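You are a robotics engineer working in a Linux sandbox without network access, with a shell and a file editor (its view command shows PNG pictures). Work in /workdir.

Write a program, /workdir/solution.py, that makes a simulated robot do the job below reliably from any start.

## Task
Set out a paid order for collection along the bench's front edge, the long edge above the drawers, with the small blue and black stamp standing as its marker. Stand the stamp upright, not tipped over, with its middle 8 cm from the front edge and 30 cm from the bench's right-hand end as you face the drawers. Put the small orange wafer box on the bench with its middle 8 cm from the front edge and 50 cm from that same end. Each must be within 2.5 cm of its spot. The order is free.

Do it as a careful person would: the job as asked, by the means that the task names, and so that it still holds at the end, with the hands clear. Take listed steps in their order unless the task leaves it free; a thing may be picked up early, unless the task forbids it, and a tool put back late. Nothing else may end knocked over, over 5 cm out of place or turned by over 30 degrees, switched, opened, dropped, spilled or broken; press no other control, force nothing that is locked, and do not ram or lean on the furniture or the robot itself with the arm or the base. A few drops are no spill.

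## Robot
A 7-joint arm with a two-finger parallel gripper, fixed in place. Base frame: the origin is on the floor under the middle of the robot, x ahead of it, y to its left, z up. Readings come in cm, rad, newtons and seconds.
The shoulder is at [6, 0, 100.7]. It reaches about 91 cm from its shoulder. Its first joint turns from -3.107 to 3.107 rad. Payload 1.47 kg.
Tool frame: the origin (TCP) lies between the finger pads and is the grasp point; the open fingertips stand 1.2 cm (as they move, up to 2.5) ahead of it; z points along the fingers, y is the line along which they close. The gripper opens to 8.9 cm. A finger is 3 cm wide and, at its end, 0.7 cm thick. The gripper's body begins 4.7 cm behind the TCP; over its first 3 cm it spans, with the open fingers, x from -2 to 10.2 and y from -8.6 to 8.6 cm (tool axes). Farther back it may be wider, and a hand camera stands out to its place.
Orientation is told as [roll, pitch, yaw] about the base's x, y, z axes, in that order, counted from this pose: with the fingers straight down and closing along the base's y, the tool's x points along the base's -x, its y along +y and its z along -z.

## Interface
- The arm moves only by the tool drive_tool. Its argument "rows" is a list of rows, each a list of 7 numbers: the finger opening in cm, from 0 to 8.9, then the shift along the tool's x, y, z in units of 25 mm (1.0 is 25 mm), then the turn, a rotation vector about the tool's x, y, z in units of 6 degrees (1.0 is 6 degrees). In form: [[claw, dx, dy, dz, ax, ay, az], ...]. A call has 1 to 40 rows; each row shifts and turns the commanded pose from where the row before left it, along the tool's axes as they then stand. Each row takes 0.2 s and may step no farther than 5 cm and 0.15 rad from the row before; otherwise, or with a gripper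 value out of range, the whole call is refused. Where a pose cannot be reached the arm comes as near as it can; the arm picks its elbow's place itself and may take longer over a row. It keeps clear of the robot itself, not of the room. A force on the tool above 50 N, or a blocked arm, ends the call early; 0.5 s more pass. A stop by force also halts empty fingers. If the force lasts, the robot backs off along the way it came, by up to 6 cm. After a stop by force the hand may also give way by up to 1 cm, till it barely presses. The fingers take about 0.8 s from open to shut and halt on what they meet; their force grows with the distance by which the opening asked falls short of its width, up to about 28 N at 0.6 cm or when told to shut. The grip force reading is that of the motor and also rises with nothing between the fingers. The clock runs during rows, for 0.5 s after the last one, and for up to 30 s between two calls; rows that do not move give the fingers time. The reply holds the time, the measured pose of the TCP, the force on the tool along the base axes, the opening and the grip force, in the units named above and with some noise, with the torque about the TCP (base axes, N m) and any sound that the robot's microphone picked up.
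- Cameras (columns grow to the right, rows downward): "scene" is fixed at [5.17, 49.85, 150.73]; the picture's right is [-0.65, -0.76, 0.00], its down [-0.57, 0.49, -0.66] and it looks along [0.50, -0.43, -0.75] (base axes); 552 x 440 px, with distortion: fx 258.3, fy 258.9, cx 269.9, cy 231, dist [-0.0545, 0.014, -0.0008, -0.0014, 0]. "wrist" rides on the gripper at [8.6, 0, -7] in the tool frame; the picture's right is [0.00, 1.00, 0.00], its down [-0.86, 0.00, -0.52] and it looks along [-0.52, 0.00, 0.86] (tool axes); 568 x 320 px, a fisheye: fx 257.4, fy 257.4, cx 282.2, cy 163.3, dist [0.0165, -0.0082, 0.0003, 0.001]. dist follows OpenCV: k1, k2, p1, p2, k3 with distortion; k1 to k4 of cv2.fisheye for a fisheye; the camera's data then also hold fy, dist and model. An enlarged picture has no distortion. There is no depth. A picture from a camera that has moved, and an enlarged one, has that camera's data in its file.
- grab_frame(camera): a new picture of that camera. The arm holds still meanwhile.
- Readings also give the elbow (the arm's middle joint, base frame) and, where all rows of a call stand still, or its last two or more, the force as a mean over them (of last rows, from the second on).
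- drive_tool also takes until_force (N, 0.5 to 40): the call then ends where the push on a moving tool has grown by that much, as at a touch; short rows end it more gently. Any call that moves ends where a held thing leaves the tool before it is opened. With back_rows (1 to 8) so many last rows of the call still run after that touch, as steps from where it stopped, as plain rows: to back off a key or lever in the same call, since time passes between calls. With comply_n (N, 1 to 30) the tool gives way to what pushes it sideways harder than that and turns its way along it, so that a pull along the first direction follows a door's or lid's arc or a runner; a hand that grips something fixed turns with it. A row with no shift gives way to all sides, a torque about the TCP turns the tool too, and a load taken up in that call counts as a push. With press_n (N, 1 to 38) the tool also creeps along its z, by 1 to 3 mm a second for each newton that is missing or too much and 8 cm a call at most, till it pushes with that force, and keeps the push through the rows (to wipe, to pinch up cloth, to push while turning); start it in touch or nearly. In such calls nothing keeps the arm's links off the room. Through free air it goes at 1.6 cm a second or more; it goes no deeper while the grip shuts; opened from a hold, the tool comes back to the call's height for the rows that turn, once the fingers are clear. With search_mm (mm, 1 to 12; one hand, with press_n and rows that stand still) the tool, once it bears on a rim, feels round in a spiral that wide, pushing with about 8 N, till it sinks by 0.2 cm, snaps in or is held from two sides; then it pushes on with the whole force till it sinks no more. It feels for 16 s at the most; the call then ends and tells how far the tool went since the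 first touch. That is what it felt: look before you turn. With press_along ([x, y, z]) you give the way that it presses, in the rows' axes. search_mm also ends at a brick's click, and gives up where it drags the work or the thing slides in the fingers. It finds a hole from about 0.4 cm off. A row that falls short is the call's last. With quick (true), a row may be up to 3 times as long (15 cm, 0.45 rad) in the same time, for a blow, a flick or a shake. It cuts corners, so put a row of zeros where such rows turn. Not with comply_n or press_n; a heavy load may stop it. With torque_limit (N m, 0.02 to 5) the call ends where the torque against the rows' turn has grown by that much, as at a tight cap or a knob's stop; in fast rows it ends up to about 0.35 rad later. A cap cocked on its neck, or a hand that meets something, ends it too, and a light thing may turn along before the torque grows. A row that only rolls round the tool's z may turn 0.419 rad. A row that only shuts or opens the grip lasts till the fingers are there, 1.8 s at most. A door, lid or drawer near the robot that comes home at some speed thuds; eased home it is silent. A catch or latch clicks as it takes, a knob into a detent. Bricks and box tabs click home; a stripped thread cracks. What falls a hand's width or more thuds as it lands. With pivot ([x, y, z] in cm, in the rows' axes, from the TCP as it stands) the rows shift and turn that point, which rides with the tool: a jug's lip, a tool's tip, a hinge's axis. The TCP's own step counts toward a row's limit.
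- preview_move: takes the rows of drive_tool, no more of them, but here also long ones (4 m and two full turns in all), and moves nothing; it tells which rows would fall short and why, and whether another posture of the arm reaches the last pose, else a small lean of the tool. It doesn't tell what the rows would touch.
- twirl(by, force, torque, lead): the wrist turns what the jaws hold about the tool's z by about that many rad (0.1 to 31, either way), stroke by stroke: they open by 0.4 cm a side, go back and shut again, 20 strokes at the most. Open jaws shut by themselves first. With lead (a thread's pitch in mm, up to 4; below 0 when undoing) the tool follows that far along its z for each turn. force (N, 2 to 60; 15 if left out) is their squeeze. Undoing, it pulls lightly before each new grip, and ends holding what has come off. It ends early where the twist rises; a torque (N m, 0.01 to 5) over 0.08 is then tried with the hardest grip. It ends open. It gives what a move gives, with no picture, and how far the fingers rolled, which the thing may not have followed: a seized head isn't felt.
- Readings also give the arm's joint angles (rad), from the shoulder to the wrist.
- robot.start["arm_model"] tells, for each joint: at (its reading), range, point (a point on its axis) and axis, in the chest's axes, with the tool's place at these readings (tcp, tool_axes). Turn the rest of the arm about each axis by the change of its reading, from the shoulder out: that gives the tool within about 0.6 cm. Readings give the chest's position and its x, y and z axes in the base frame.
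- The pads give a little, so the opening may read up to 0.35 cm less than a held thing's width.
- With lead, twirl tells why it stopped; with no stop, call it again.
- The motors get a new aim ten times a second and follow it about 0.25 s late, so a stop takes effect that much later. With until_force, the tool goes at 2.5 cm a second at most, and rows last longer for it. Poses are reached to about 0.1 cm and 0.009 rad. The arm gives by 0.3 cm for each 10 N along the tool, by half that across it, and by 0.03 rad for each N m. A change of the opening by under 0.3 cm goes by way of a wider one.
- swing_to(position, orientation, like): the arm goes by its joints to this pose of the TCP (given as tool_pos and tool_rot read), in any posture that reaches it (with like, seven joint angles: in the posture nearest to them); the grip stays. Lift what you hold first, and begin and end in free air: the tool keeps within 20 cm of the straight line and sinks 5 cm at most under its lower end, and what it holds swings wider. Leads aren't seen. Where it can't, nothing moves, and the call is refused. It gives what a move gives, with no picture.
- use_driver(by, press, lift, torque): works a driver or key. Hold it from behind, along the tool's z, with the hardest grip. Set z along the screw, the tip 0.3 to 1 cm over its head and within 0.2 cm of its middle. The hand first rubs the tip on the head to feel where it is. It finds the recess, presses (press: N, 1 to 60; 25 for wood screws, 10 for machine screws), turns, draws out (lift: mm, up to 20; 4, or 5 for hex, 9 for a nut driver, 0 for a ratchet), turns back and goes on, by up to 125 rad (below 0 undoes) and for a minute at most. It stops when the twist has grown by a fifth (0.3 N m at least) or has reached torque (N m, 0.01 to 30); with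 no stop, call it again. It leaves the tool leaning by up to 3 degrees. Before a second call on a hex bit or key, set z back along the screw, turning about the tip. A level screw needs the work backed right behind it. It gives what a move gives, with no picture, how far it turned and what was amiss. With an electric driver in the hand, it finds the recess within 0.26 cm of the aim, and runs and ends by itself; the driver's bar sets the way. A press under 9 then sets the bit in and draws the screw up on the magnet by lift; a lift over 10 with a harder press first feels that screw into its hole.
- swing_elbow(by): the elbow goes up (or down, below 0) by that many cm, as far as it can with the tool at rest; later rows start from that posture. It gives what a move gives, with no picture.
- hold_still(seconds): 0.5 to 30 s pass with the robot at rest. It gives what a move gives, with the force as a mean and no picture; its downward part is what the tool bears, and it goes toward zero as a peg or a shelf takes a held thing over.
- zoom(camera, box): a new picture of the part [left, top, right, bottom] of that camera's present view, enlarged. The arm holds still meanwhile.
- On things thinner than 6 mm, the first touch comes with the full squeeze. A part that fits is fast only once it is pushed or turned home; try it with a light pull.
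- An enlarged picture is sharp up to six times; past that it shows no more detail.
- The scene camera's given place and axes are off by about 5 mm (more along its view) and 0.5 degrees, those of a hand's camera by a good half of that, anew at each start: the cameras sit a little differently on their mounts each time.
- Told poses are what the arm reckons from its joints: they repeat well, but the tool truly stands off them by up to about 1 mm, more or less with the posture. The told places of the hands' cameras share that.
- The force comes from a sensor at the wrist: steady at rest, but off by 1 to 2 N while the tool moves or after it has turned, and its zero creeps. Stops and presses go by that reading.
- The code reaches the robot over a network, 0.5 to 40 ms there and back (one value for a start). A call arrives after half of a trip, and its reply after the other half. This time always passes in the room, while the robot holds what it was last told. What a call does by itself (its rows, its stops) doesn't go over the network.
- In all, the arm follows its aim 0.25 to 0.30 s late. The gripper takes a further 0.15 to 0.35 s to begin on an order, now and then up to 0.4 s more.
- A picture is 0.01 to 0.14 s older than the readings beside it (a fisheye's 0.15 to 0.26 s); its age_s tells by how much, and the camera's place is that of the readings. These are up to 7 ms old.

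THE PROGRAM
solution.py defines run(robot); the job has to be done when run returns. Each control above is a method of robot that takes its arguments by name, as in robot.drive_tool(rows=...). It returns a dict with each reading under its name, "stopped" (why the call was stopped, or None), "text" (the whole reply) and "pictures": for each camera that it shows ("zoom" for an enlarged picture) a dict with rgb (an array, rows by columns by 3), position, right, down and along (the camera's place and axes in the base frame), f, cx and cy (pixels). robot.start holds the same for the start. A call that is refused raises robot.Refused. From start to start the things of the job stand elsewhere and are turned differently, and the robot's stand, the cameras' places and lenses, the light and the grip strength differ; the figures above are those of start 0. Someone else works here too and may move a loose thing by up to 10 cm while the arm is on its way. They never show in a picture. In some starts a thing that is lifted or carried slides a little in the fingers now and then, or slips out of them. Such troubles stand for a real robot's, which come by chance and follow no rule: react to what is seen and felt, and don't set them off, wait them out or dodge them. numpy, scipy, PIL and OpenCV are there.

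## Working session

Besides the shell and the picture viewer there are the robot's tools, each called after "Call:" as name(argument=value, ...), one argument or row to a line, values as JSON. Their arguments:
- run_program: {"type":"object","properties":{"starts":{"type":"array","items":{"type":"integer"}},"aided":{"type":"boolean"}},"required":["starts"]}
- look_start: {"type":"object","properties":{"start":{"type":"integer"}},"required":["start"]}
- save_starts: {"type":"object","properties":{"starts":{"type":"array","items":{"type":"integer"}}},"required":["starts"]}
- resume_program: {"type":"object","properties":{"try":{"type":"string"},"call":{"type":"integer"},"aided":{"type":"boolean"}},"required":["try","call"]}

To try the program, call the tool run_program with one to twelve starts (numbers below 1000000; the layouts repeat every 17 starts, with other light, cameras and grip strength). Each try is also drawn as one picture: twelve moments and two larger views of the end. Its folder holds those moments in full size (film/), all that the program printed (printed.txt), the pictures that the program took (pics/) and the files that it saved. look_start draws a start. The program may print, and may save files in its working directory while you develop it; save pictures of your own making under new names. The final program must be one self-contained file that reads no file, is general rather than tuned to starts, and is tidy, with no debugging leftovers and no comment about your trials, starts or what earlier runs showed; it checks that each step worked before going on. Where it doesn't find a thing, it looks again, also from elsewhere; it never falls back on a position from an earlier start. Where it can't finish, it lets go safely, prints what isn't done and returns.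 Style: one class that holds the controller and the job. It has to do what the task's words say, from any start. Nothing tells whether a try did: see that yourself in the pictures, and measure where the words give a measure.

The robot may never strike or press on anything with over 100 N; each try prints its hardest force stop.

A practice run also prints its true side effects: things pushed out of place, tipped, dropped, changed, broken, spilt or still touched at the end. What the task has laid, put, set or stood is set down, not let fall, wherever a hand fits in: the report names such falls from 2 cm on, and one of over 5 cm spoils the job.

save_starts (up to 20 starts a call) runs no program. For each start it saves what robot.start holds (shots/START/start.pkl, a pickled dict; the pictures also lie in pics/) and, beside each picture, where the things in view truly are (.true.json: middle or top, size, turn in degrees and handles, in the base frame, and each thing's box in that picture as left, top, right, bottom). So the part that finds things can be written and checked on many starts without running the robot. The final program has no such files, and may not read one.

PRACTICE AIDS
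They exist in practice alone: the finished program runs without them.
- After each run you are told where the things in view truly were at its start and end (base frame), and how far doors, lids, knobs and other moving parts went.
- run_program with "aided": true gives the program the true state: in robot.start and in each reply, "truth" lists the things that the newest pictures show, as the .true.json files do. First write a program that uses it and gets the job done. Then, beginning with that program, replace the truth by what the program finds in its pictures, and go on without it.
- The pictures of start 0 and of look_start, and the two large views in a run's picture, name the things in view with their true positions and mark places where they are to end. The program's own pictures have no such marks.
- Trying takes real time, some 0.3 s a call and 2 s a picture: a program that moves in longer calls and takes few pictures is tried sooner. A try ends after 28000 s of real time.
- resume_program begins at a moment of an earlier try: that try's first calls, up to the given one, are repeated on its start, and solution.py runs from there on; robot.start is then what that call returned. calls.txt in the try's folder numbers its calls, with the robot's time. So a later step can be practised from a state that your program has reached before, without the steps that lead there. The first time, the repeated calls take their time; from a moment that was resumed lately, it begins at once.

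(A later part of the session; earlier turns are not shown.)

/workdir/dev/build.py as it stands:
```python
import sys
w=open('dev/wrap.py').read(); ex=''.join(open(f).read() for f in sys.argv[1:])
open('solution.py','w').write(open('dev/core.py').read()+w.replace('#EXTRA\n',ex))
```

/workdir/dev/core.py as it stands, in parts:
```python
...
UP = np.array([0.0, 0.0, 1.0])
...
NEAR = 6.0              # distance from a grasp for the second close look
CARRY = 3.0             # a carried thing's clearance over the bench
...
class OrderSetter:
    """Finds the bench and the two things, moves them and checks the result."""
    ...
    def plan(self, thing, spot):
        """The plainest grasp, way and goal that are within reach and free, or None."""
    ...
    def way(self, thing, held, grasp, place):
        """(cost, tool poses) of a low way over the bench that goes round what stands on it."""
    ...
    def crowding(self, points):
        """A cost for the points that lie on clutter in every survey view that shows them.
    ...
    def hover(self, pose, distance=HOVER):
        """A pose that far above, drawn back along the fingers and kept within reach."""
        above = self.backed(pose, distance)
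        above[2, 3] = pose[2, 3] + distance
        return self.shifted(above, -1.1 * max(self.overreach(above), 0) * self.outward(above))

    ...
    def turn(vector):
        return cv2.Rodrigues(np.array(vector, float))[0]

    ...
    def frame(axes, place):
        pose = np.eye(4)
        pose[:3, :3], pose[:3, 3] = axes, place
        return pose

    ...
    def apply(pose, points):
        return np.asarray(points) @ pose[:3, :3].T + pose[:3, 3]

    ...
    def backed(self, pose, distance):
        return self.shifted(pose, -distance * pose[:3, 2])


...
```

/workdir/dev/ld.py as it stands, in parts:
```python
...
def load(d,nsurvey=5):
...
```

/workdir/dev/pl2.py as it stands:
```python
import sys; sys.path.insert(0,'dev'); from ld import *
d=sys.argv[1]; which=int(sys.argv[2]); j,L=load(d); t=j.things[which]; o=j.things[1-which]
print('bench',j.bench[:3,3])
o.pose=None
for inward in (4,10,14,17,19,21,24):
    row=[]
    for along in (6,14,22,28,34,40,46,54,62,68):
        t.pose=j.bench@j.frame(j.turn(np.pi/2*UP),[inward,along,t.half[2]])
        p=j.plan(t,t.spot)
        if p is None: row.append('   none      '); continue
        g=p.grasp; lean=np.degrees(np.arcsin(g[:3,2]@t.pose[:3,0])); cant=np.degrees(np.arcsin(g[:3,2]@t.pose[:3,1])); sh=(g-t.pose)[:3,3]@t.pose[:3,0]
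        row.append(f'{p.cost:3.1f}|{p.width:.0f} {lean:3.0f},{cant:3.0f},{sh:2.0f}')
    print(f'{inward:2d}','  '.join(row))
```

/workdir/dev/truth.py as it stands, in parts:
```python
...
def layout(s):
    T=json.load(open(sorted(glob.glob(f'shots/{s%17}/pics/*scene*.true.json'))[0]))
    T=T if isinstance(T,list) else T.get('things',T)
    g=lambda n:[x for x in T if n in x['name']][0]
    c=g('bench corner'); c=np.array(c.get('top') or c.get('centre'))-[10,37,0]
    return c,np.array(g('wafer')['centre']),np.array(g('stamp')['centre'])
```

View /workdir/dev/m.png

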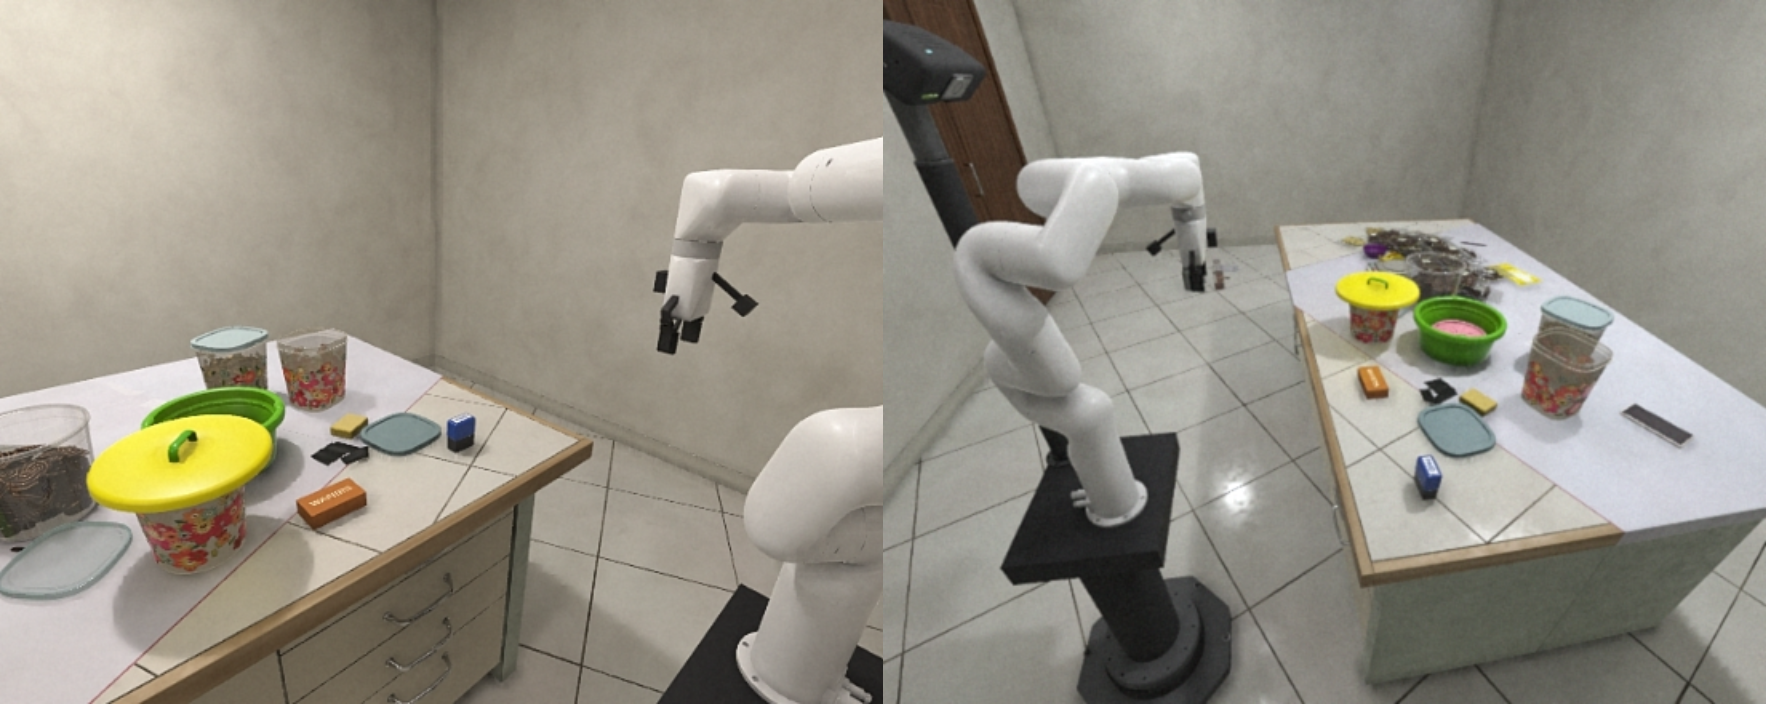

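```bash
cd /workdir && cat > dev/jar2.py <<'E'
import sys; sys.path.insert(0,'dev'); from ld import *; from truth import *
def dist(P,c):
    P=P-c; out=[]
    for x,y,r,z0,z1 in ((23.2,79.8,13,16,18.5),(22.9,80.2,8,0,17),(46.5,68.6,13.9,0,11.6)):
        a=np.hypot(P[:,0]-x,P[:,1]-y)-r; b=np.maximum(z0-P[:,2],P[:,2]-z1)
        out.append((np.hypot(np.maximum(a,0),np.maximum(b,0))+np.minimum(np.maximum(a,b),0)).min())
    return min(out)
for d in sys.argv[1:]:
    j,L=load(d); t=j.things[0]; c,w,_=layout(int(d.split('start')[1])); print(d,(w-c)[:2])
    for inward in (4,8,12,16,20,24):
        row=[]
        for along in (54,57,60,63,66,69):
            if np.hypot(*((w-c)[:2]-[inward,along]))>10.5 and np.hypot(inward-8,along-50)>10.5: row.append(' '*20); continue
            t.pose=j.bench@j.frame(j.turn(np.pi/2*UP),[inward,along,1.5]); p=j.plan(t,t.spot)
            if p is None: row.append('none'.ljust(20)); continue
            f=lambda q: dist(j.apply(q,j.hand),c)
            h,n=j.hover(p.grasp),j.backed(p.grasp,NEAR)
            row.append(f"{'+' if p.grasp[1,0]>0 else '-'}{np.degrees(np.arcsin(p.grasp[1,2])):3.0f}: {f(h):4.1f} {f(n):4.1f} {min(f(p.grasp),f(p.way[0])):4.1f}")
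        print(f'{inward:2d}',' | '.join(row))
E
python dev/jar2.py runs/007_start16 runs/009_start5 runs/010_start13 runs/010_start11
```

```text
runs/007_start16 [17.2 58.9]
 4 + 20: 14.8 12.5 11.1 | - 30: 16.9 15.0 12.5 |                      |                      |                      |                     
 8 - 25: 17.4 14.9 12.6 | + 30: 13.6  9.7  7.3 | + 40: 14.1  9.3  6.2 | + 45: 12.0  7.9  4.6 |                      |                     
12 - 25: 16.5 13.8 11.4 | + 30: 12.1  7.9  5.2 | + 40: 13.0  7.5  4.0 | + 45: 10.9  5.9  2.2 | + 45:  8.0  3.2 -0.3 |                     
16 - 25: 16.1 13.3 10.8 | + 30: 11.2  6.7  3.9 | + 40: 12.1  6.3  2.5 | + 55: 11.8  7.1  2.3 | + 55: 11.3  6.6  1.8 | + 55:  8.3  3.7 -1.0
20 + 50: 17.6 13.3  9.9 | + 55: 16.0 11.7  7.8 | + 40: 11.6  5.8  2.0 | + 55: 11.3  6.7  1.8 | - 35:  8.3  6.4  3.0 | + 55:  8.4  3.2 -1.0
24 + 50: 15.1 10.4  7.0 | + 40: 11.9  7.9  5.0 | + 50: 12.6  8.0  5.0 | - 40:  9.8  5.4  2.6 | - 35:  8.5  5.1  2.3 |                     
runs/009_start5 [15.8 52.9]
 4 + 20: 13.9 11.5 10.2 | + 30: 14.6 11.1  8.9 |                      |                      |                      |                     
 8 + 20: 11.8  9.2  7.8 | + 30: 12.7  8.8  6.3 | + 40: 13.2  8.4  5.2 |                      |                      |                     
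12 + 20: 10.3  7.4  6.0 | + 30: 11.3  6.9  4.3 | + 40: 12.1  6.5  3.0 |                      |                      |                     
16 + 20:  9.4  6.3  4.8 | + 30: 10.4  5.8  3.0 | + 40: 11.3  5.3  1.6 | + 55: 10.9  6.2  1.4 |                      |                     
20 + 50: 16.4 12.2  9.0 | + 55: 13.8 10.2  6.9 | + 50: 11.5  7.6  3.0 |                      |                      |                     
24 + 40: 14.7 10.6  7.4 | + 30: 10.7  5.5  2.4 |                      |                      |                      |                     
runs/010_start13 [ 2.3 53.5]
 4 + 10: 11.9 10.9 10.5 | + 15: 11.2  9.5  8.8 | + 20: 10.6  8.3  7.3 | - 25: 10.8  8.9  7.0 |                      |                     
 8 + 20: 12.7 10.1  8.7 | - 30: 15.2 13.2 10.5 | + 35: 12.8  8.2  5.6 |                      |                      |                     
12 + 20: 11.1  8.3  6.7 | - 30: 14.1 12.0  9.1 |                      |                      |                      |                     
16 + 20: 10.0  7.0  5.4 |                      |                      |                      |                      |                     
20                      |                      |                      |                      |                      |                     
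24                      |                      |                      |                      |                      |                     
runs/010_start11 [16.6 48.1]
 4 +  5: 10.4 10.0  9.8 | +  5:  8.4  8.0  7.8 |                      |                      |                      |                     
 8 - 25: 17.1 14.7 12.3 | + 30: 13.4  9.5  7.1 | - 15:  9.8  6.8  5.5 |                      |                      |                     
12 - 25: 16.2 13.6 11.1 | + 30: 11.9  7.7  5.0 |                      |                      |                      |                     
16 + 40: 17.1 11.9  8.1 | + 30: 11.0  6.5  3.6 |                      |                      |                      |                     
20 + 55: 17.7 13.2 10.0 | + 55: 14.6 11.0  7.5 |                      |                      |                      |                     
24 + 50: 16.6 11.9  8.3 |                      |                      |                      |                      |                     
```

```bash
cd /workdir && cat > /tmp/e.py <<'E'
import sys; sys.path.insert(0,'dev'); from ed import ed
ed(('''            cost += self.crowding(self.apply(grasp, self.hand))
''','''            hand = self.apply(grasp, self.hand)
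            cost += self.crowding(hand) + 0.2 * self.crowding(hand + CARRY * UP)
'''))
E
python /tmp/e.py; python dev/jar2.py runs/007_start16 runs/009_start5; python dev/pl2.py runs/006_start104 0; python dev/pl2.py runs/006_start104 1
```

```text
runs/007_start16 [17.2 58.9]
 4 + 25: 16.3 13.5 11.6 | + 35: 17.0 13.1 10.4 |                      |                      |                      |                     
 8 + 25: 14.4 11.2  9.2 | + 35: 15.2 10.8  7.9 | + 45: 14.8 10.4  6.9 | + 45: 12.0  7.9  4.6 |                      |                     
12 + 25: 13.0  9.5  7.3 | + 35: 13.8  9.1  5.9 | + 45: 13.8  8.7  4.8 | + 45: 10.9  5.9  2.2 | + 50:  8.7  4.4  0.5 |                     
16 + 25: 12.1  8.4  6.1 | - 35: 14.8 12.9  9.5 | + 40: 12.1  6.3  2.5 | + 55: 11.8  7.1  2.3 | + 55: 11.3  6.6  1.8 | + 55:  8.3  3.7 -1.0
20 + 50: 17.6 13.3  9.9 | + 55: 16.0 11.7  7.8 | - 35: 11.8  9.4  6.5 | - 35: 11.3  9.2  6.0 | - 35:  8.3  6.4  3.0 | + 55:  8.4  3.2 -1.0
24 + 50: 15.1 10.4  7.0 | + 40: 11.9  7.9  5.0 | + 50: 12.6  8.0  5.0 | - 40:  9.8  5.4  2.6 | - 35:  8.5  5.1  2.3 |                     
runs/009_start5 [15.8 52.9]
 4 + 25: 15.4 12.5 10.6 | + 35: 16.1 12.1  9.5 |                      |                      |                      |                     
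 8 + 25: 13.5 10.3  8.2 | + 35: 14.3  9.8  6.9 | + 45: 13.9  9.5  5.9 |                      |                      |                     
12 + 25: 12.1  8.6  6.4 | + 35: 12.9  8.1  4.9 | + 45: 12.9  7.7  3.8 |                      |                      |                     
16 + 25: 11.2  7.5  5.2 | + 35: 12.1  7.0  3.7 | + 40: 11.3  5.3  1.6 | + 55: 10.9  6.2  1.4 |                      |                     
20 + 50: 16.4 12.2  9.0 | + 55: 13.8 10.2  6.9 | + 55: 11.9  8.6  3.9 |                      |                      |                     
24 + 50: 15.8 11.1  7.5 | + 30: 10.7  5.5  2.4 |                      |                      |                      |                     
bench [ 54.57 -16.56  79.52]
 4 0.8|6  15,  0, 0  0.8|6  15,  0, 0  0.8|6  15,  0, 0  0.9|6  10,  0, 0  0.8|6  10,  0, 0  0.8|6  10,  0, 0  1.0|6  10,  0, 0  0.8|6  10,  0, 0  1.2|6  30, -0, 0  1.1|6  20,  0, 0
10 0.8|6  15,  0, 0  0.8|6  15,  0, 0  0.8|6  15,  0, 0  0.9|6  10,  0, 0  0.8|6  10,  0, 0  0.8|6  10,  0, 0  1.0|6  10,  0, 0  1.1|6  25,  0, 0  1.4|6  45, -0, 0  1.7|6  45, -0, 0
14 0.8|6  15,  0, 0  0.8|6  15,  0, 0  0.8|6  15,  0, 0  0.9|6  15,  0, 0  0.8|6  10,  0, 0  0.8|6  10,  0, 0  0.9|6  10,  0, 0  1.1|6  25,  0, 0  1.7|6  55,  0, 0  3.4|6  55, -4,-2
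17 0.8|6  15,  0, 0  0.8|6  15,  0, 0  0.8|6  15,  0, 0  1.2|6   5, -0,-2  1.5|6  10, -7, 0  0.8|6  10,  0, 0  1.1|6  25,  0, 0  1.4|6  45, -0, 0  1.8|6  50,  0, 0  5.5|6  55, -4,-2
19 0.8|6  15,  0, 0  0.8|6  15,  0, 0  0.8|6  15,  0, 0  1.5|6  15, -7, 0  1.5|6  10, -7, 0  1.5|6  10, -7, 0  1.7|6  35,  0,-3  1.7|6  55,  0, 0  2.5|6  55, -4, 0  8.0|6  55, -8,-2
21 1.0|6   0,  0, 0  0.8|6  15,  0, 0  0.8|6  15,  0, 0  1.5|6  15, -7, 0  1.5|6  10, -7, 0  1.5|6  10, -7, 0  3.2|6  35,  0, 0  3.1|6  45, -5, 0  4.5|6  55, -8, 0     none      
24 1.5|6  10, -7, 0  1.5|6  15, -7, 0  1.5|6  15, -7, 0  1.5|6  15, -7, 0  1.5|6  15, -7, 0  2.0|6  15, -7,-3  4.6|6  30, -6,-3  5.9|6  45,-10, 0     none           none      
bench [ 54.57 -16.56  79.52]
 4 0.3|3   0,  0, 0  0.4|3   0,  0, 0  0.4|3   0,  0, 0  0.4|3   0,  0, 0  0.4|3   0,  0, 0  0.5|3   0,  0, 0  0.6|3   0,  0, 0  0.6|3   0,  0, 0  0.6|6   0,  0, 0  0.9|6   0,-20, 0
10 0.3|3   0,  0, 0  0.4|3   0,  0, 0  0.4|3   0,  0, 0  0.4|3   0,  0, 0  0.4|3   0,  0, 0  0.6|3   0,  0, 0  0.7|3   5, -0, 0  1.0|3  25,  0, 0  1.2|6  -0,-30, 0  1.6|6   0,-55, 0
14 0.4|3   0,  0, 0  0.4|3   0,  0, 0  0.4|3   0,  0, 0  0.4|3   0,  0, 0  0.4|3   0,  0, 0  0.6|3   0,  0, 0  0.7|3   5, -0, 0  1.0|3  25,  0, 0  1.4|3  45, -0, 0  3.2|6  -0,-45, 0
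17 0.4|3   0,  0, 0  0.4|3   0,  0, 0  0.4|3   0,  0, 0  0.4|3   0,  0, 0  0.4|3   0,  0, 0  0.5|3   5, -0, 0  0.9|3  30, -0, 0  1.3|6  -0,-45, 0  1.5|3  45, -0, 0  5.6|6   0,-55, 0
19 0.4|3   0,  0, 0  0.4|3   0,  0, 0  0.4|3   0,  0, 0  0.4|3   0,  0, 0  0.4|3   0,  0, 0  0.6|3  10,  0, 0  1.2|6  -0,-30, 0  1.5|6   0,-55, 0  2.1|3  45, -5, 0  6.9|6   0,-55, 0
21 0.4|3  -5,  0, 0  0.4|3   0,  0, 0  0.4|3   0,  0, 0  0.5|3   5, -0, 0  0.6|6  -0, -5, 0  0.8|3  25,  0, 0  1.5|6  -0,-45, 0  1.6|6   0,-55, 0  4.5|6   0,-55, 0  9.9|6   8,-55, 0
24 0.7|6  -0,-10, 0  0.6|6  -0, -5, 0  0.6|6  -0, -5, 0  0.7|6  -0,-10, 0  0.7|6  -0,-10, 0  1.5|3  25, -7, 0  2.1|6  -0,-35, 0  1.6|6   0,-55, 0  5.3|6   4,-55, 0     none      
```

```bash
cd /workdir && python dev/build.py && python -c "import solution" && ls runs/011_start4 && cat runs/011_start4/printed.txt | head
```

```text
calls.txt
dev.txt
film
film.png
log2.pkl
pics
printed.txt
solution.py
bench [ 54.42 -16.51  80.26] 0.02
felt 80.02
MISCHIEF stamp [17. 20.] [0. 0. 1.] [-0.14  0.99  0.  ]
MISCHIEF wafer box [ 5. 29.] [0. 0. 1.] [0.04 1.   0.  ]
MISCHIEF stamp [11. 50.] [0. 0. 1.] [-0.29  0.96  0.  ]
MISCHIEF DONE 139.4
The stamp slipped or was stopped on the way; setting it down.
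The stamp slipped or was stopped on the way; setting it down.
The wafer box is set out, 0.4 cm from its spot.
The stamp is set out, 0.0 cm from its spot.
```

Call:
run_program(
  starts=[110,111,112,113,114,115,116,117,118,135,124,122],
)

```text
start 110: the program ran to its end; ended at 94 s after 59 calls; force stops 0; side effects: none; picture: runs/012_start110/film.png
truly, at the start (base frame, cm): self-inking stamp middle [66.3, -10.0, 83.6], turned -90.0 degrees; bench corner top [59.0, 10.0, 80.0], turned -90.0 degrees; wafer box middle [62.7, 15.5, 81.5], turned -90.0 degrees
truly, at the end (base frame, cm): self-inking stamp middle [57.1, 3.1, 83.6], turned -90.0 degrees; bench corner top [59.0, 10.0, 80.0], turned -90.0 degrees; wafer box middle [57.0, 23.1, 81.5], turned -90.0 degrees; loose canister lid middle [80.3, 5.5, 80.6], turned -82.0 degrees; black strap middle [80.6, 18.6, 80.4], its own corners [[87.1, 18.8, 80.1], [85.9, 21.5, 80.1], [77.2, 22.4, 80.3], [80.0, 22.2, 80.5]], 90% lying open; small black cloth middle [83.3, 22.7, 80.2], its own corners [[79.5, 25.4, 80.1], [81.4, 18.9, 80.5], [87.2, 19.9, 80.3], [85.2, 26.6, 80.3]], 100% lying open; sponge middle [90.0, 13.6, 81.2]
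truly, parts that move: second tool cabinet drawer slides from 0 (shut) to 455 (open) mm: 0 at the start, 0 to 0 on the way, 0 at the end
bench [ 49.08 -27.12  80.18] -0.0
felt 80.04
The wafer box is set out, 0.2 cm from its spot.
The stamp is set out, 0.2 cm from its spot.

start 111: the program ran to its end; ended at 91 s after 57 calls; force stops 0; side effects: none; picture: runs/012_start111/film.png
truly, at the start (base frame, cm): self-inking stamp middle [68.6, 4.7, 83.6], turned -90.0 degrees; bench corner top [64.0, 20.0, 80.0], turned -90.0 degrees; wafer box middle [56.6, 23.8, 81.5], turned -90.0 degrees
truly, at the end (base frame, cm): self-inking stamp middle [62.4, 13.7, 83.6], turned -91.0 degrees; bench corner top [64.0, 20.0, 80.0], turned -90.0 degrees; wafer box middle [62.6, 33.7, 81.5], turned -90.0 degrees; loose canister lid middle [85.3, 15.5, 80.6], turned -82.0 degrees; black strap middle [85.6, 28.6, 80.4], its own corners [[92.1, 28.8, 80.1], [90.9, 31.5, 80.1], [82.2, 32.4, 80.3], [85.0, 32.2, 80.5]], 90% lying open; small black cloth middle [88.3, 32.7, 80.2], its own corners [[84.5, 35.4, 80.1], [86.4, 28.9, 80.5], [92.2, 29.9, 80.3], [90.2, 36.6, 80.3]], 100% lying open; sponge middle [95.0, 23.6, 81.2]
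truly, parts that move: second tool cabinet drawer slides from 0 (shut) to 455 (open) mm: 0 at the start, 0 to 0 on the way, 0 at the end
bench [ 53.91 -16.36  80.49] -0.37
felt 80.06
The wafer box is set out, 0.8 cm from its spot.
The stamp is set out, 0.7 cm from its spot.

start 112: the program ran to its end; ended at 91 s after 57 calls; force stops 0; side effects: none; picture: runs/012_start112/film.png
truly, at the start (base frame, cm): self-inking stamp middle [72.7, -0.4, 83.6], turned -90.0 degrees; bench corner top [64.0, 15.0, 80.0], turned -90.0 degrees; wafer box middle [57.1, 19.2, 81.5], turned -90.0 degrees
truly, at the end (base frame, cm): self-inking stamp middle [61.7, 7.6, 83.6], turned -90.0 degrees; bench corner top [64.0, 15.0, 80.0], turned -90.0 degrees; wafer box middle [61.7, 27.5, 81.5], turned -90.0 degrees; loose canister lid middle [85.3, 10.5, 80.6], turned -82.0 degrees; black strap middle [85.6, 23.6, 80.4], its own corners [[92.1, 23.8, 80.1], [90.9, 26.5, 80.1], [82.2, 27.4, 80.3], [85.0, 27.2, 80.5]], 90% lying open; small black cloth middle [88.3, 27.7, 80.2], its own corners [[84.5, 30.4, 80.1], [86.4, 23.9, 80.5], [92.2, 24.9, 80.3], [90.2, 31.6, 80.3]], 100% lying open; sponge middle [95.0, 18.6, 81.2]
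truly, parts that move: second tool cabinet drawer slides from 0 (shut) to 455 (open) mm: 0 at the start, 0 to 0 on the way, 0 at the end
bench [ 54.07 -22.57  80.47] -0.0
felt 80.06
The wafer box is set out, 0.5 cm from its spot.
The stamp is set out, 0.5 cm from its spot.

start 113: the program ran to its end; ended at 90 s after 59 calls; force stops 0; side effects: none; picture: runs/012_start113/film.png
truly, at the start (base frame, cm): self-inking stamp middle [69.0, -7.2, 83.6], turned -90.0 degrees; bench corner top [64.0, 15.0, 80.0], turned -90.0 degrees; wafer box middle [70.6, 26.1, 81.5], turned -90.0 degrees
truly, at the end (base frame, cm): self-inking stamp middle [62.2, 7.6, 83.6], turned -90.0 degrees; bench corner top [64.0, 15.0, 80.0], turned -90.0 degrees; wafer box middle [62.4, 27.6, 81.5], turned -90.0 degrees; loose canister lid middle [85.3, 10.5, 80.6], turned -82.0 degrees; black strap middle [85.6, 23.6, 80.4], its own corners [[92.1, 23.8, 80.1], [90.9, 26.5, 80.1], [82.2, 27.4, 80.3], [85.0, 27.2, 80.5]], 90% lying open; small black cloth middle [88.3, 27.7, 80.2], its own corners [[84.5, 30.4, 80.1], [86.4, 23.9, 80.5], [92.2, 24.9, 80.3], [90.2, 31.6, 80.3]], 100% lying open; sponge middle [95.0, 18.6, 81.2]
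truly, parts that move: top tool cabinet drawer slides from 0 (shut) to 455 (open) mm: 0 at the start, 0 to 0 on the way, 0 at the end; second tool cabinet drawer slides from 0 (shut) to 455 (open) mm: 0 at the start, 0 to 0 on the way, 0 at the end; third tool cabinet drawer slides from 0 (shut) to 455 (open) mm: 0 at the start, 0 to 0 on the way, 0 at the end
bench [ 54.34 -22.01  80.02] 0.02
felt 80.04
The wafer box is set out, 0.5 cm from its spot.
The stamp is set out, 0.5 cm from its spot.

start 114: the program ran to its end; ended at 97 s after 59 calls; force stops 0; side effects: none; picture: runs/012_start114/film.png
truly, at the start (base frame, cm): self-inking stamp middle [70.3, -7.4, 83.6], turned -90.0 degrees; bench corner top [64.0, 10.0, 80.0], turned -90.0 degrees; wafer box middle [65.6, 9.0, 81.5], turned -90.0 degrees
truly, at the end (base frame, cm): self-inking stamp middle [62.0, 2.8, 83.6], turned -90.0 degrees; bench corner top [64.0, 10.0, 80.0], turned -90.0 degrees; wafer box middle [62.1, 22.8, 81.5], turned -90.0 degrees; loose canister lid middle [85.3, 5.5, 80.6], turned -82.0 degrees; black strap middle [85.6, 18.6, 80.4], its own corners [[92.1, 18.8, 80.1], [90.9, 21.5, 80.1], [82.2, 22.4, 80.3], [85.0, 22.2, 80.5]], 90% lying open; small black cloth middle [88.3, 22.7, 80.2], its own corners [[84.5, 25.4, 80.1], [86.4, 18.9, 80.5], [92.2, 19.9, 80.3], [90.2, 26.6, 80.3]], 100% lying open; sponge middle [95.0, 13.6, 81.2]
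truly, parts that move: second tool cabinet drawer slides from 0 (shut) to 455 (open) mm: 0 at the start, 0 to 0 on the way, 0 at the end
bench [ 53.99 -27.18  80.18] -0.32
felt 80.03
The wafer box is set out, 0.2 cm from its spot.
The stamp is set out, 0.1 cm from its spot.

start 115: the program ran to its end; ended at 102 s after 66 calls; force stops 0; side effects: none; picture: runs/012_start115/film.png
truly, at the start (base frame, cm): self-inking stamp middle [73.4, -1.8, 83.6], turned -90.0 degrees; bench corner top [64.0, 20.0, 80.0], turned -90.0 degrees; wafer box middle [56.3, 36.5, 81.5], turned -90.0 degrees
truly, at the end (base frame, cm): self-inking stamp middle [62.2, 13.0, 83.6], turned -91.0 degrees; bench corner top [64.0, 20.0, 80.0], turned -90.0 degrees; wafer box middle [62.3, 33.1, 81.5], turned -90.0 degrees; loose canister lid middle [85.3, 15.5, 80.6], turned -82.0 degrees; black strap middle [85.6, 28.6, 80.4], its own corners [[92.1, 28.8, 80.1], [90.9, 31.5, 80.1], [82.2, 32.4, 80.3], [85.0, 32.2, 80.5]], 90% lying open; small black cloth middle [88.3, 32.7, 80.2], its own corners [[84.5, 35.4, 80.1], [86.4, 28.9, 80.5], [92.2, 29.9, 80.3], [90.2, 36.6, 80.3]], 100% lying open; sponge middle [95.0, 23.6, 81.2]
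truly, parts that move: second tool cabinet drawer slides from 0 (shut) to 455 (open) mm: 0 at the start, 0 to 0 on the way, 0 at the end
bench [ 53.72 -16.99  79.8 ] -0.3
felt 80.01
The wafer box was not where the hand aimed; aiming again.
The wafer box is set out, 0.5 cm from its spot.
The stamp is set out, 0.4 cm from its spot.

start 116: the program ran to its end; ended at 118 s after 75 calls; force stops 0; side effects: none; picture: runs/012_start116/film.png
truly, at the start (base frame, cm): self-inking stamp middle [68.0, -5.1, 83.6], turned -90.0 degrees; bench corner top [64.0, 10.0, 80.0], turned -90.0 degrees; wafer box middle [65.9, 16.3, 81.5], turned -90.0 degrees
truly, at the end (base frame, cm): self-inking stamp middle [62.1, 3.0, 83.6], turned -91.0 degrees; bench corner top [64.0, 10.0, 80.0], turned -90.0 degrees; wafer box middle [62.5, 23.0, 81.5], turned -91.0 degrees; loose canister lid middle [85.3, 5.5, 80.6], turned -82.0 degrees
truly, parts that move: top tool cabinet drawer slides from 0 (shut) to 455 (open) mm: 0 at the start, 0 to 0 on the way, 0 at the end; second tool cabinet drawer slides from 0 (shut) to 455 (open) mm: 0 at the start, 0 to 0 on the way, 0 at the end
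bench [ 53.57 -26.88  80.43] -0.72
felt 80.04
The wafer box is no longer seen to be held; taking it anew.
The wafer box is set out, 0.6 cm from its spot.
The stamp is set out, 0.2 cm from its spot.

start 117: the program ran to its end; ended at 98 s after 61 calls; force stops 0; side effects: none; picture: runs/012_start117/film.png
truly, at the start (base frame, cm): self-inking stamp middle [70.7, -9.7, 83.6], turned -90.0 degrees; bench corner top [64.0, 20.0, 80.0], turned -90.0 degrees; wafer box middle [56.3, 21.1, 81.5], turned -90.0 degrees
truly, at the end (base frame, cm): self-inking stamp middle [62.0, 13.7, 83.6], turned -90.0 degrees; bench corner top [64.0, 20.0, 80.0], turned -90.0 degrees; wafer box middle [62.1, 33.8, 81.5], turned -90.0 degrees; loose canister lid middle [85.3, 15.5, 80.6], turned -82.0 degrees
truly, parts that move: second tool cabinet drawer slides from 0 (shut) to 455 (open) mm: 0 at the start, 0 to 0 on the way, 0 at the end
bench [ 53.84 -16.61  80.2 ] 0.0
felt 80.02
The wafer box is set out, 0.4 cm from its spot.
The stamp is set out, 0.6 cm from its spot.

start 118: the program ran to its end; ended at 116 s after 66 calls; force stops 0; side effects: none; picture: runs/012_start118/film.png
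truly, at the start (base frame, cm): self-inking stamp middle [72.3, -1.4, 83.6], turned -90.0 degrees; bench corner top [64.0, 10.0, 80.0], turned -90.0 degrees; wafer box middle [71.2, 31.9, 81.5], turned -90.0 degrees
truly, at the end (base frame, cm): self-inking stamp middle [62.0, 3.1, 83.6], turned -90.0 degrees; bench corner top [64.0, 10.0, 80.0], turned -90.0 degrees; wafer box middle [62.1, 23.0, 81.5], turned -89.0 degrees; loose canister lid middle [85.3, 5.5, 80.6], turned -82.0 degrees; black strap middle [85.6, 18.6, 80.4], its own corners [[92.1, 18.8, 80.1], [90.9, 21.5, 80.1], [82.2, 22.4, 80.3], [85.0, 22.2, 80.5]], 90% lying open; small black cloth middle [88.3, 22.7, 80.2], its own corners [[84.5, 25.4, 80.1], [86.4, 18.9, 80.5], [92.2, 19.9, 80.3], [90.2, 26.6, 80.3]], 100% lying open; sponge middle [95.0, 13.6, 81.2]
truly, parts that move: second tool cabinet drawer slides from 0 (shut) to 455 (open) mm: 0 at the start, 0 to 0 on the way, 0 at the end
bench [ 54.07 -26.9   79.6 ] -0.0
felt 80.03
The wafer box was not where the hand aimed; aiming again.
The wafer box is set out, 0.2 cm from its spot.
The stamp is set out, 0.2 cm from its spot.

start 135: the program ran to its end; ended at 96 s after 63 calls; force stops 0; side effects: none; picture: runs/012_start135/film.png
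truly, at the start (base frame, cm): self-inking stamp middle [72.3, -1.4, 83.6], turned -90.0 degrees; bench corner top [64.0, 10.0, 80.0], turned -90.0 degrees; wafer box middle [71.2, 31.9, 81.5], turned -90.0 degrees
truly, at the end (base frame, cm): self-inking stamp middle [61.9, 2.9, 83.6], turned -90.0 degrees; bench corner top [64.0, 10.0, 80.0], turned -90.0 degrees; wafer box middle [62.1, 22.8, 81.5], turned -90.0 degrees; loose canister lid middle [85.3, 5.5, 80.6], turned -82.0 degrees; black strap middle [85.6, 18.7, 80.4], its own corners [[92.1, 18.8, 80.1], [90.9, 21.5, 80.1], [82.2, 22.4, 80.3], [84.9, 22.2, 80.5]], 90% lying open; small black cloth middle [88.3, 22.7, 80.2], its own corners [[84.5, 25.4, 80.1], [86.4, 18.9, 80.5], [92.2, 19.9, 80.3], [90.2, 26.6, 80.3]], 100% lying open; sponge middle [95.0, 13.6, 81.2]
truly, parts that move: second tool cabinet drawer slides from 0 (shut) to 455 (open) mm: 0 at the start, 0 to 0 on the way, 0 at the end
bench [ 53.79 -27.2   79.82] -0.08
felt 80.02
The wafer box is set out, 0.2 cm from its spot.
The stamp is set out, 0.0 cm from its spot.

start 124: the program ran to its end; ended at 97 s after 61 calls; force stops 0; side effects: none; picture: runs/012_start124/film.png
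truly, at the start (base frame, cm): self-inking stamp middle [71.5, -10.5, 83.6], turned -90.0 degrees; bench corner top [64.0, 10.0, 80.0], turned -90.0 degrees; wafer box middle [69.8, 25.9, 81.5], turned -90.0 degrees
truly, at the end (base frame, cm): self-inking stamp middle [61.9, 3.2, 83.6], turned -91.0 degrees; bench corner top [64.0, 10.0, 80.0], turned -90.0 degrees; wafer box middle [61.9, 23.3, 81.5], turned -91.0 degrees; loose canister lid middle [85.3, 5.5, 80.6], turned -82.0 degrees
truly, parts that move: top tool cabinet drawer slides from 0 (shut) to 455 (open) mm: 0 at the start, 0 to 0 on the way, 0 at the end; second tool cabinet drawer slides from 0 (shut) to 455 (open) mm: 0 at the start, 0 to 0 on the way, 0 at the end
bench [ 53.53 -26.87  80.44] -0.16
felt 80.04
The wafer box is set out, 0.6 cm from its spot.
The stamp is set out, 0.4 cm from its spot.

start 122: the program ran to its end; ended at 91 s after 57 calls; force stops 0; side effects: none; picture: runs/012_start122/film.png
truly, at the start (base frame, cm): self-inking stamp middle [78.2, 8.5, 83.6], turned -90.0 degrees; bench corner top [69.0, 20.0, 80.0], turned -90.0 degrees; wafer box middle [73.1, 24.5, 81.5], turned -90.0 degrees
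truly, at the end (base frame, cm): self-inking stamp middle [67.0, 13.1, 83.6], turned -89.0 degrees; bench corner top [69.0, 20.0, 80.0], turned -90.0 degrees; wafer box middle [67.1, 33.1, 81.5], turned -90.0 degrees; loose canister lid middle [90.3, 15.5, 80.6], turned -82.0 degrees; black strap middle [90.6, 28.6, 80.4], its own corners [[97.1, 28.8, 80.1], [95.9, 31.5, 80.1], [87.2, 32.4, 80.3], [90.0, 32.2, 80.5]], 90% lying open; small black cloth middle [93.3, 32.7, 80.2], its own corners [[89.5, 35.4, 80.1], [91.4, 28.9, 80.5], [97.2, 29.9, 80.3], [95.2, 36.6, 80.3]], 100% lying open; sponge middle [100.0, 23.6, 81.2]
truly, parts that move: second tool cabinet drawer slides from 0 (shut) to 455 (open) mm: 0 at the start, 0 to 0 on the way, 0 at the end
bench [ 58.99 -16.73  80.14] -0.0
felt 80.11
The wafer box is set out, 0.4 cm from its spot.
The stamp is set out, 0.3 cm from its spot.
```

```bash
cd /workdir && cat > dev/scan.py <<'E'
import sys,re,numpy as np
for d in sys.argv[1:]:
    L=open(d+'/dev.txt').read().split('\n'); F=[]; T=[0]
    for l in L:
        m=re.search(r'\| force: \[([^\]]*)\]',l)
        if m: F.append(np.linalg.norm(eval(m.group(1)))); T.append(float(re.search(r'clock: ([\d.]+)',l).group(1)))
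    stops=set(re.sub(r'\d+','',re.search(r'stopped[^;]*',l).group(0))[14:60] for l in L if 'stopped' in l)
    dt=np.diff(T)
    print(d[5:],f'Fmax {max(F):.1f} swings',sum('swing_to' in l for l in L),'trkNone',sum(l.startswith('TRK') and 'None' in l for l in L),f'longest call {dt.max():.1f}@{dt.argmax()}',stops-{' : the force on the tool changed by as much as'})
E
python dev/scan.py runs/012_*
```

```text
012_start110 Fmax 1.4 swings 1 trkNone 0 longest call 6.3@7 set()
012_start111 Fmax 0.9 swings 1 trkNone 0 longest call 6.2@7 set()
012_start112 Fmax 2.1 swings 1 trkNone 0 longest call 5.8@7 set()
012_start113 Fmax 2.7 swings 1 trkNone 0 longest call 5.9@7 set()
012_start114 Fmax 1.1 swings 1 trkNone 0 longest call 6.5@7 set()
012_start115 Fmax 1.0 swings 1 trkNone 0 longest call 6.0@7 set()
012_start116 Fmax 2.5 swings 1 trkNone 0 longest call 5.8@7 {' : the held thing left the tool'}
012_start117 Fmax 2.7 swings 1 trkNone 0 longest call 6.2@7 set()
012_start118 Fmax 3.8 swings 1 trkNone 0 longest call 8.6@0 set()
012_start122 Fmax 1.3 swings 1 trkNone 0 longest call 5.6@7 set()
012_start124 Fmax 0.9 swings 1 trkNone 0 longest call 6.0@7 set()
012_start135 Fmax 3.8 swings 1 trkNone 0 longest call 5.6@7 set()
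```

View /workdir/runs/012_start118/film.png

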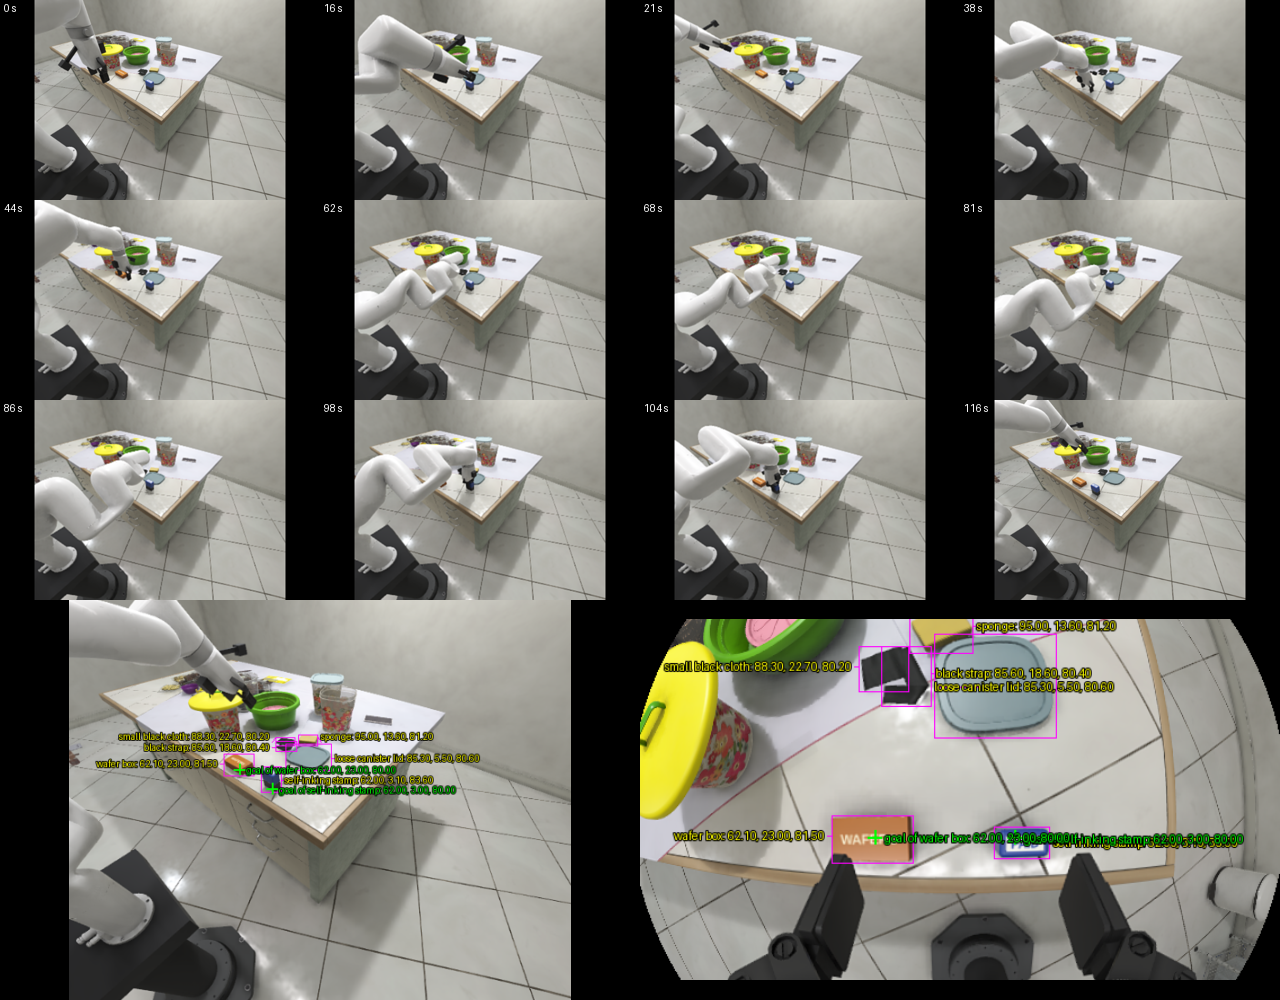

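```bash
cd /workdir && cat > dev/fk.py <<'E'
import sys; sys.path.insert(0,'dev'); from ld import *; import re
S=pickle.load(open('shots/0/start.pkl','rb')); M=S['arm_model']
def fk(q):
    P=np.vstack([M['point'],[M['tcp']]]).astype(float); A=np.array(M['axis'],float)
    for i in range(7):
        R=OrderSetter.turn(A[i]*(q[i]-M['at'][i])); P[i+1:]=(P[i+1:]-P[i])@R.T+P[i]; A[i+1:]=A[i+1:]@R.T
    return P,A
if __name__=='__main__':
  for d in sys.argv[1:]:
    best=None
    for l in open(d+'/dev.txt'):
        m=re.search(r'joint angles: (\[[^\]]*\])',l)
        if not m: continue
        q=eval(m.group(1)); P,A=fk(q); P+=eval(re.search(r'tool_pos: (\[[^\]]*\])',l).group(1))-P[-1]
        knee=P[5]-A[4]*((P[5]-P[3])@A[4])
        z=min(P[3,2],knee[2],P[5,2])
        if best is None or z<best[0]: best=(z,P[3],knee,P[5],np.degrees(np.arccos(abs(A[6,2]))),q)
    if best[0]<108: print(d[5:],'elbow',best[1].round(),'knee',best[2].round(),'wrist',best[3].round(),f'lean {best[4]:.0f}',best[5])
E
python dev/fk.py runs/00[6-9]_* runs/01*
```

```text
006_start102 elbow [ 24.  11. 122.] knee [ 28.  14. 127.] wrist [ 54.  20. 106.] lean 20 [0.651, 0.625, -0.339, 1.667, 0.705, 0.866, 1.501]
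006_start104 elbow [ 26.  12. 118.] knee [ 30.  15. 125.] wrist [ 56.  26. 106.] lean 15 [0.583, 0.756, -0.161, 1.405, 0.442, 0.918, 1.775]
006_start105 elbow [ 28.  15. 115.] knee [ 30.  18. 121.] wrist [ 60.  26. 107.] lean 15 [0.672, 0.922, -0.414, 1.154, 0.646, 1.091, 1.705]
006_start108 elbow [ 32.  -3. 116.] knee [ 36.  -4. 122.] wrist [ 63.   8. 104.] lean 30 [-0.208, 0.888, 0.545, 1.363, 0.138, 0.888, 1.625]
007_start1 elbow [ 29.   1. 119.] knee [ 34.   1. 125.] wrist [ 59.  14. 107.] lean 15 [-0.033, 0.737, 0.431, 1.485, -0.044, 0.888, 1.873]
007_start12 elbow [ 27.   1. 122.] knee [ 32.   1. 128.] wrist [ 55.  15. 106.] lean 15 [-0.072, 0.614, 0.464, 1.717, -0.017, 0.787, 1.892]
007_start16 elbow [ 34.   0. 111.] knee [ 39.  -3. 117.] wrist [ 64.  16. 102.] lean 35 [-0.129, 1.077, 0.756, 1.185, -0.077, 0.85, -1.283]
007_start3 elbow [ 31.  11. 112.] knee [ 33.  15. 119.] wrist [ 65.  18. 107.] lean 15 [0.518, 1.016, -0.471, 0.986, 0.703, 1.204, 1.574]
007_start5 elbow [ 35.   5. 105.] knee [ 38.   6. 113.] wrist [ 69.  12. 100.] lean 51 [0.176, 1.239, 0.012, 0.693, 0.96, 1.042, -1.792]
007_start8 elbow [ 24.   8. 123.] knee [ 29.  10. 129.] wrist [ 55.  12. 107.] lean 10 [0.503, 0.555, -0.335, 1.74, 0.45, 0.892, -1.648]
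008_start1 elbow [ 26.  -7. 122.] knee [ 31.  -8. 127.] wrist [ 57.  -3. 106.] lean 0 [-0.431, 0.632, 0.476, 1.698, -0.354, 0.902, 0.187]
008_start12 elbow [ 23. -10. 123.] knee [ 27. -13. 129.] wrist [ 53. -16. 106.] lean 0 [-0.672, 0.553, 0.426, 1.806, -0.297, 0.852, -0.106]
008_start3 elbow [ 26.   5. 122.] knee [ 32.   7. 127.] wrist [ 58.   1. 106.] lean 0 [0.354, 0.627, -0.445, 1.696, 0.328, 0.895, -0.227]
008_start5 elbow [ 32.  11. 110.] knee [ 35.  15. 117.] wrist [65. 18. 99.] lean 55 [0.482, 1.073, -0.372, 1.087, 1.438, 1.208, -1.965]
008_start8 elbow [ 20.   4. 127.] knee [ 26.   5. 132.] wrist [ 48.   2. 106.] lean 0 [0.443, 0.34, -0.426, 2.122, 0.215, 0.717, -0.124]
008_start9 elbow [ 22. -11. 123.] knee [ 27. -13. 128.] wrist [ 53.  -8. 106.] lean 0 [-0.761, 0.578, 0.712, 1.883, -0.487, 0.864, 0.202]
009_start1 elbow [ 27. -16. 115.] knee [ 32. -20. 119.] wrist [ 55. -14.  94.] lean 55 [-0.78, 0.93, 0.642, 1.723, 0.058, -0.272, -0.67]
009_start11 elbow [ 24. -11. 121.] knee [ 31. -13. 125.] wrist [ 51.   0. 101.] lean 45 [-0.738, 0.691, 0.881, 2.026, 1.033, -0.429, -1.368]
009_start14 elbow [ 22.   9. 124.] knee [ 29.  12. 126.] wrist [38. 10. 93.] lean 54 [0.627, 0.499, -0.332, 2.431, 0.606, -0.656, 0.0]
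009_start3 elbow [ 29.   8. 118.] knee [ 33.  10. 124.] wrist [ 60.   9. 104.] lean 25 [0.429, 0.77, -0.384, 1.504, 0.377, 0.497, -0.087]
009_start5 elbow [ 35.  -6. 105.] knee [ 35.  -4. 112.] wrist [ 68. -11. 114.] lean 18 [-0.148, 1.257, -0.271, 0.279, 0.347, 1.923, -0.408]
009_start8 elbow [ 23.   1. 125.] knee [ 29.   1. 130.] wrist [ 51.  -5. 104.] lean 25 [0.197, 0.44, -0.356, 2.014, 0.634, 0.325, -0.667]
010_start0 elbow [ 31. -11. 113.] knee [ 37. -13. 117.] wrist [ 56.  11. 101.] lean 35 [-0.581, 1.045, 1.126, 1.747, -0.482, 0.681, -1.038]
010_start11 elbow [ 24. -13. 120.] knee [ 30. -15. 124.] wrist [ 51.   0. 102.] lean 45 [-0.798, 0.733, 0.96, 2.002, 1.112, -0.443, -1.506]
010_start13 elbow [ 16.  21. 119.] knee [ 23.  25. 120.] wrist [35.  8. 93.] lean 59 [1.33, 0.812, -1.033, 2.543, -0.021, -0.754, 0.82]
010_start14 elbow [ 23.   4. 124.] knee [ 29.   5. 129.] wrist [ 52.  -1. 104.] lean 25 [0.354, 0.483, -0.44, 1.976, 0.641, 0.337, -0.559]
010_start7 elbow [ 27.   9. 120.] knee [ 32.  11. 125.] wrist [ 58.   1. 106.] lean 0 [0.546, 0.724, -0.707, 1.662, 0.545, 0.965, -0.361]
011_start10 elbow [ 24.   3. 124.] knee [ 30.   3. 129.] wrist [ 53.  -6. 106.] lean 0 [0.278, 0.508, -0.478, 1.892, 0.311, 0.817, -0.361]
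011_start15 elbow [ 30. -15. 109.] knee [ 34. -20. 113.] wrist [ 64.  -7. 101.] lean 52 [-0.703, 1.197, 1.07, 1.323, -0.059, 1.009, 1.527]
011_start4 elbow [ 34.  -2. 112.] knee [ 39.  -6. 116.] wrist [ 63.  15. 104.] lean 41 [-0.243, 1.087, 0.927, 1.269, -0.089, 1.005, 1.634]
011_start6 elbow [ 34.  -3. 111.] knee [ 38.  -6. 117.] wrist [ 66.   7. 102.] lean 36 [-0.209, 1.07, 0.634, 1.108, 0.065, 0.874, 1.578]
012_start110 elbow [ 19.   4. 127.] knee [ 25.   6. 132.] wrist [ 48.   4. 106.] lean 0 [0.464, 0.325, -0.394, 2.136, 0.188, 0.719, -0.054]
012_start111 elbow [ 24.   2. 125.] knee [ 29.   3. 130.] wrist [ 53.  -4. 106.] lean 0 [0.239, 0.471, -0.386, 1.923, 0.241, 0.791, -0.274]
012_start112 elbow [ 24.   3. 124.] knee [ 30.   3. 129.] wrist [ 53.  -7. 106.] lean nan [0.286, 0.52, -0.513, 1.883, 0.339, 0.826, -0.401]
012_start113 elbow [ 31.   6. 116.] knee [ 35.   7. 123.] wrist [ 63.  15. 105.] lean 30 [0.225, 0.855, 0.042, 1.267, 0.585, 0.965, -1.651]
012_start114 elbow [ 22. -10. 123.] knee [ 27. -13. 129.] wrist [ 53. -16. 106.] lean 0 [-0.672, 0.55, 0.417, 1.806, -0.29, 0.85, -0.112]
012_start115 elbow [ 34.   0. 111.] knee [ 40.  -3. 115.] wrist [ 60.  22. 104.] lean 20 [-0.155, 1.121, 1.025, 1.279, -0.696, 0.974, -0.747]
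012_start116 elbow [ 26.   1. 123.] knee [ 32.   1. 128.] wrist [ 53. -13. 106.] lean 0 [0.213, 0.586, -0.595, 1.815, 0.417, 0.871, -0.564]
012_start117 elbow [ 24.  -8. 123.] knee [ 30.  -9. 128.] wrist [ 53.   2. 106.] lean 0 [-0.588, 0.576, 0.764, 1.918, -0.525, 0.855, 0.456]
012_start118 elbow [ 36.   0. 102.] knee [ 41.  -5. 105.] wrist [67. 15. 96.] lean 56 [-0.145, 1.428, 1.065, 0.895, -0.143, 0.724, -1.473]
012_start122 elbow [ 29.   9. 117.] knee [ 33.  11. 124.] wrist [ 59.  22. 105.] lean 25 [0.391, 0.805, 0.007, 1.34, 0.522, 0.88, -1.485]
012_start124 elbow [ 28.  -7. 119.] knee [ 34.  -9. 124.] wrist [ 55.  11. 105.] lean 20 [-0.487, 0.796, 0.941, 1.773, -0.419, 0.752, -1.012]
012_start135 elbow [ 34.  -5. 107.] knee [ 40. -10. 110.] wrist [64. 12. 98.] lean 50 [-0.349, 1.274, 1.058, 1.265, -0.161, 0.768, -1.386]/workdir/dev/fk.py:17: RuntimeWarning: invalid value encountered in arccos
  if best is None or z<best[0]: best=(z,P[3],knee,P[5],np.degrees(np.arccos(abs(A[6,2]))),q)
```

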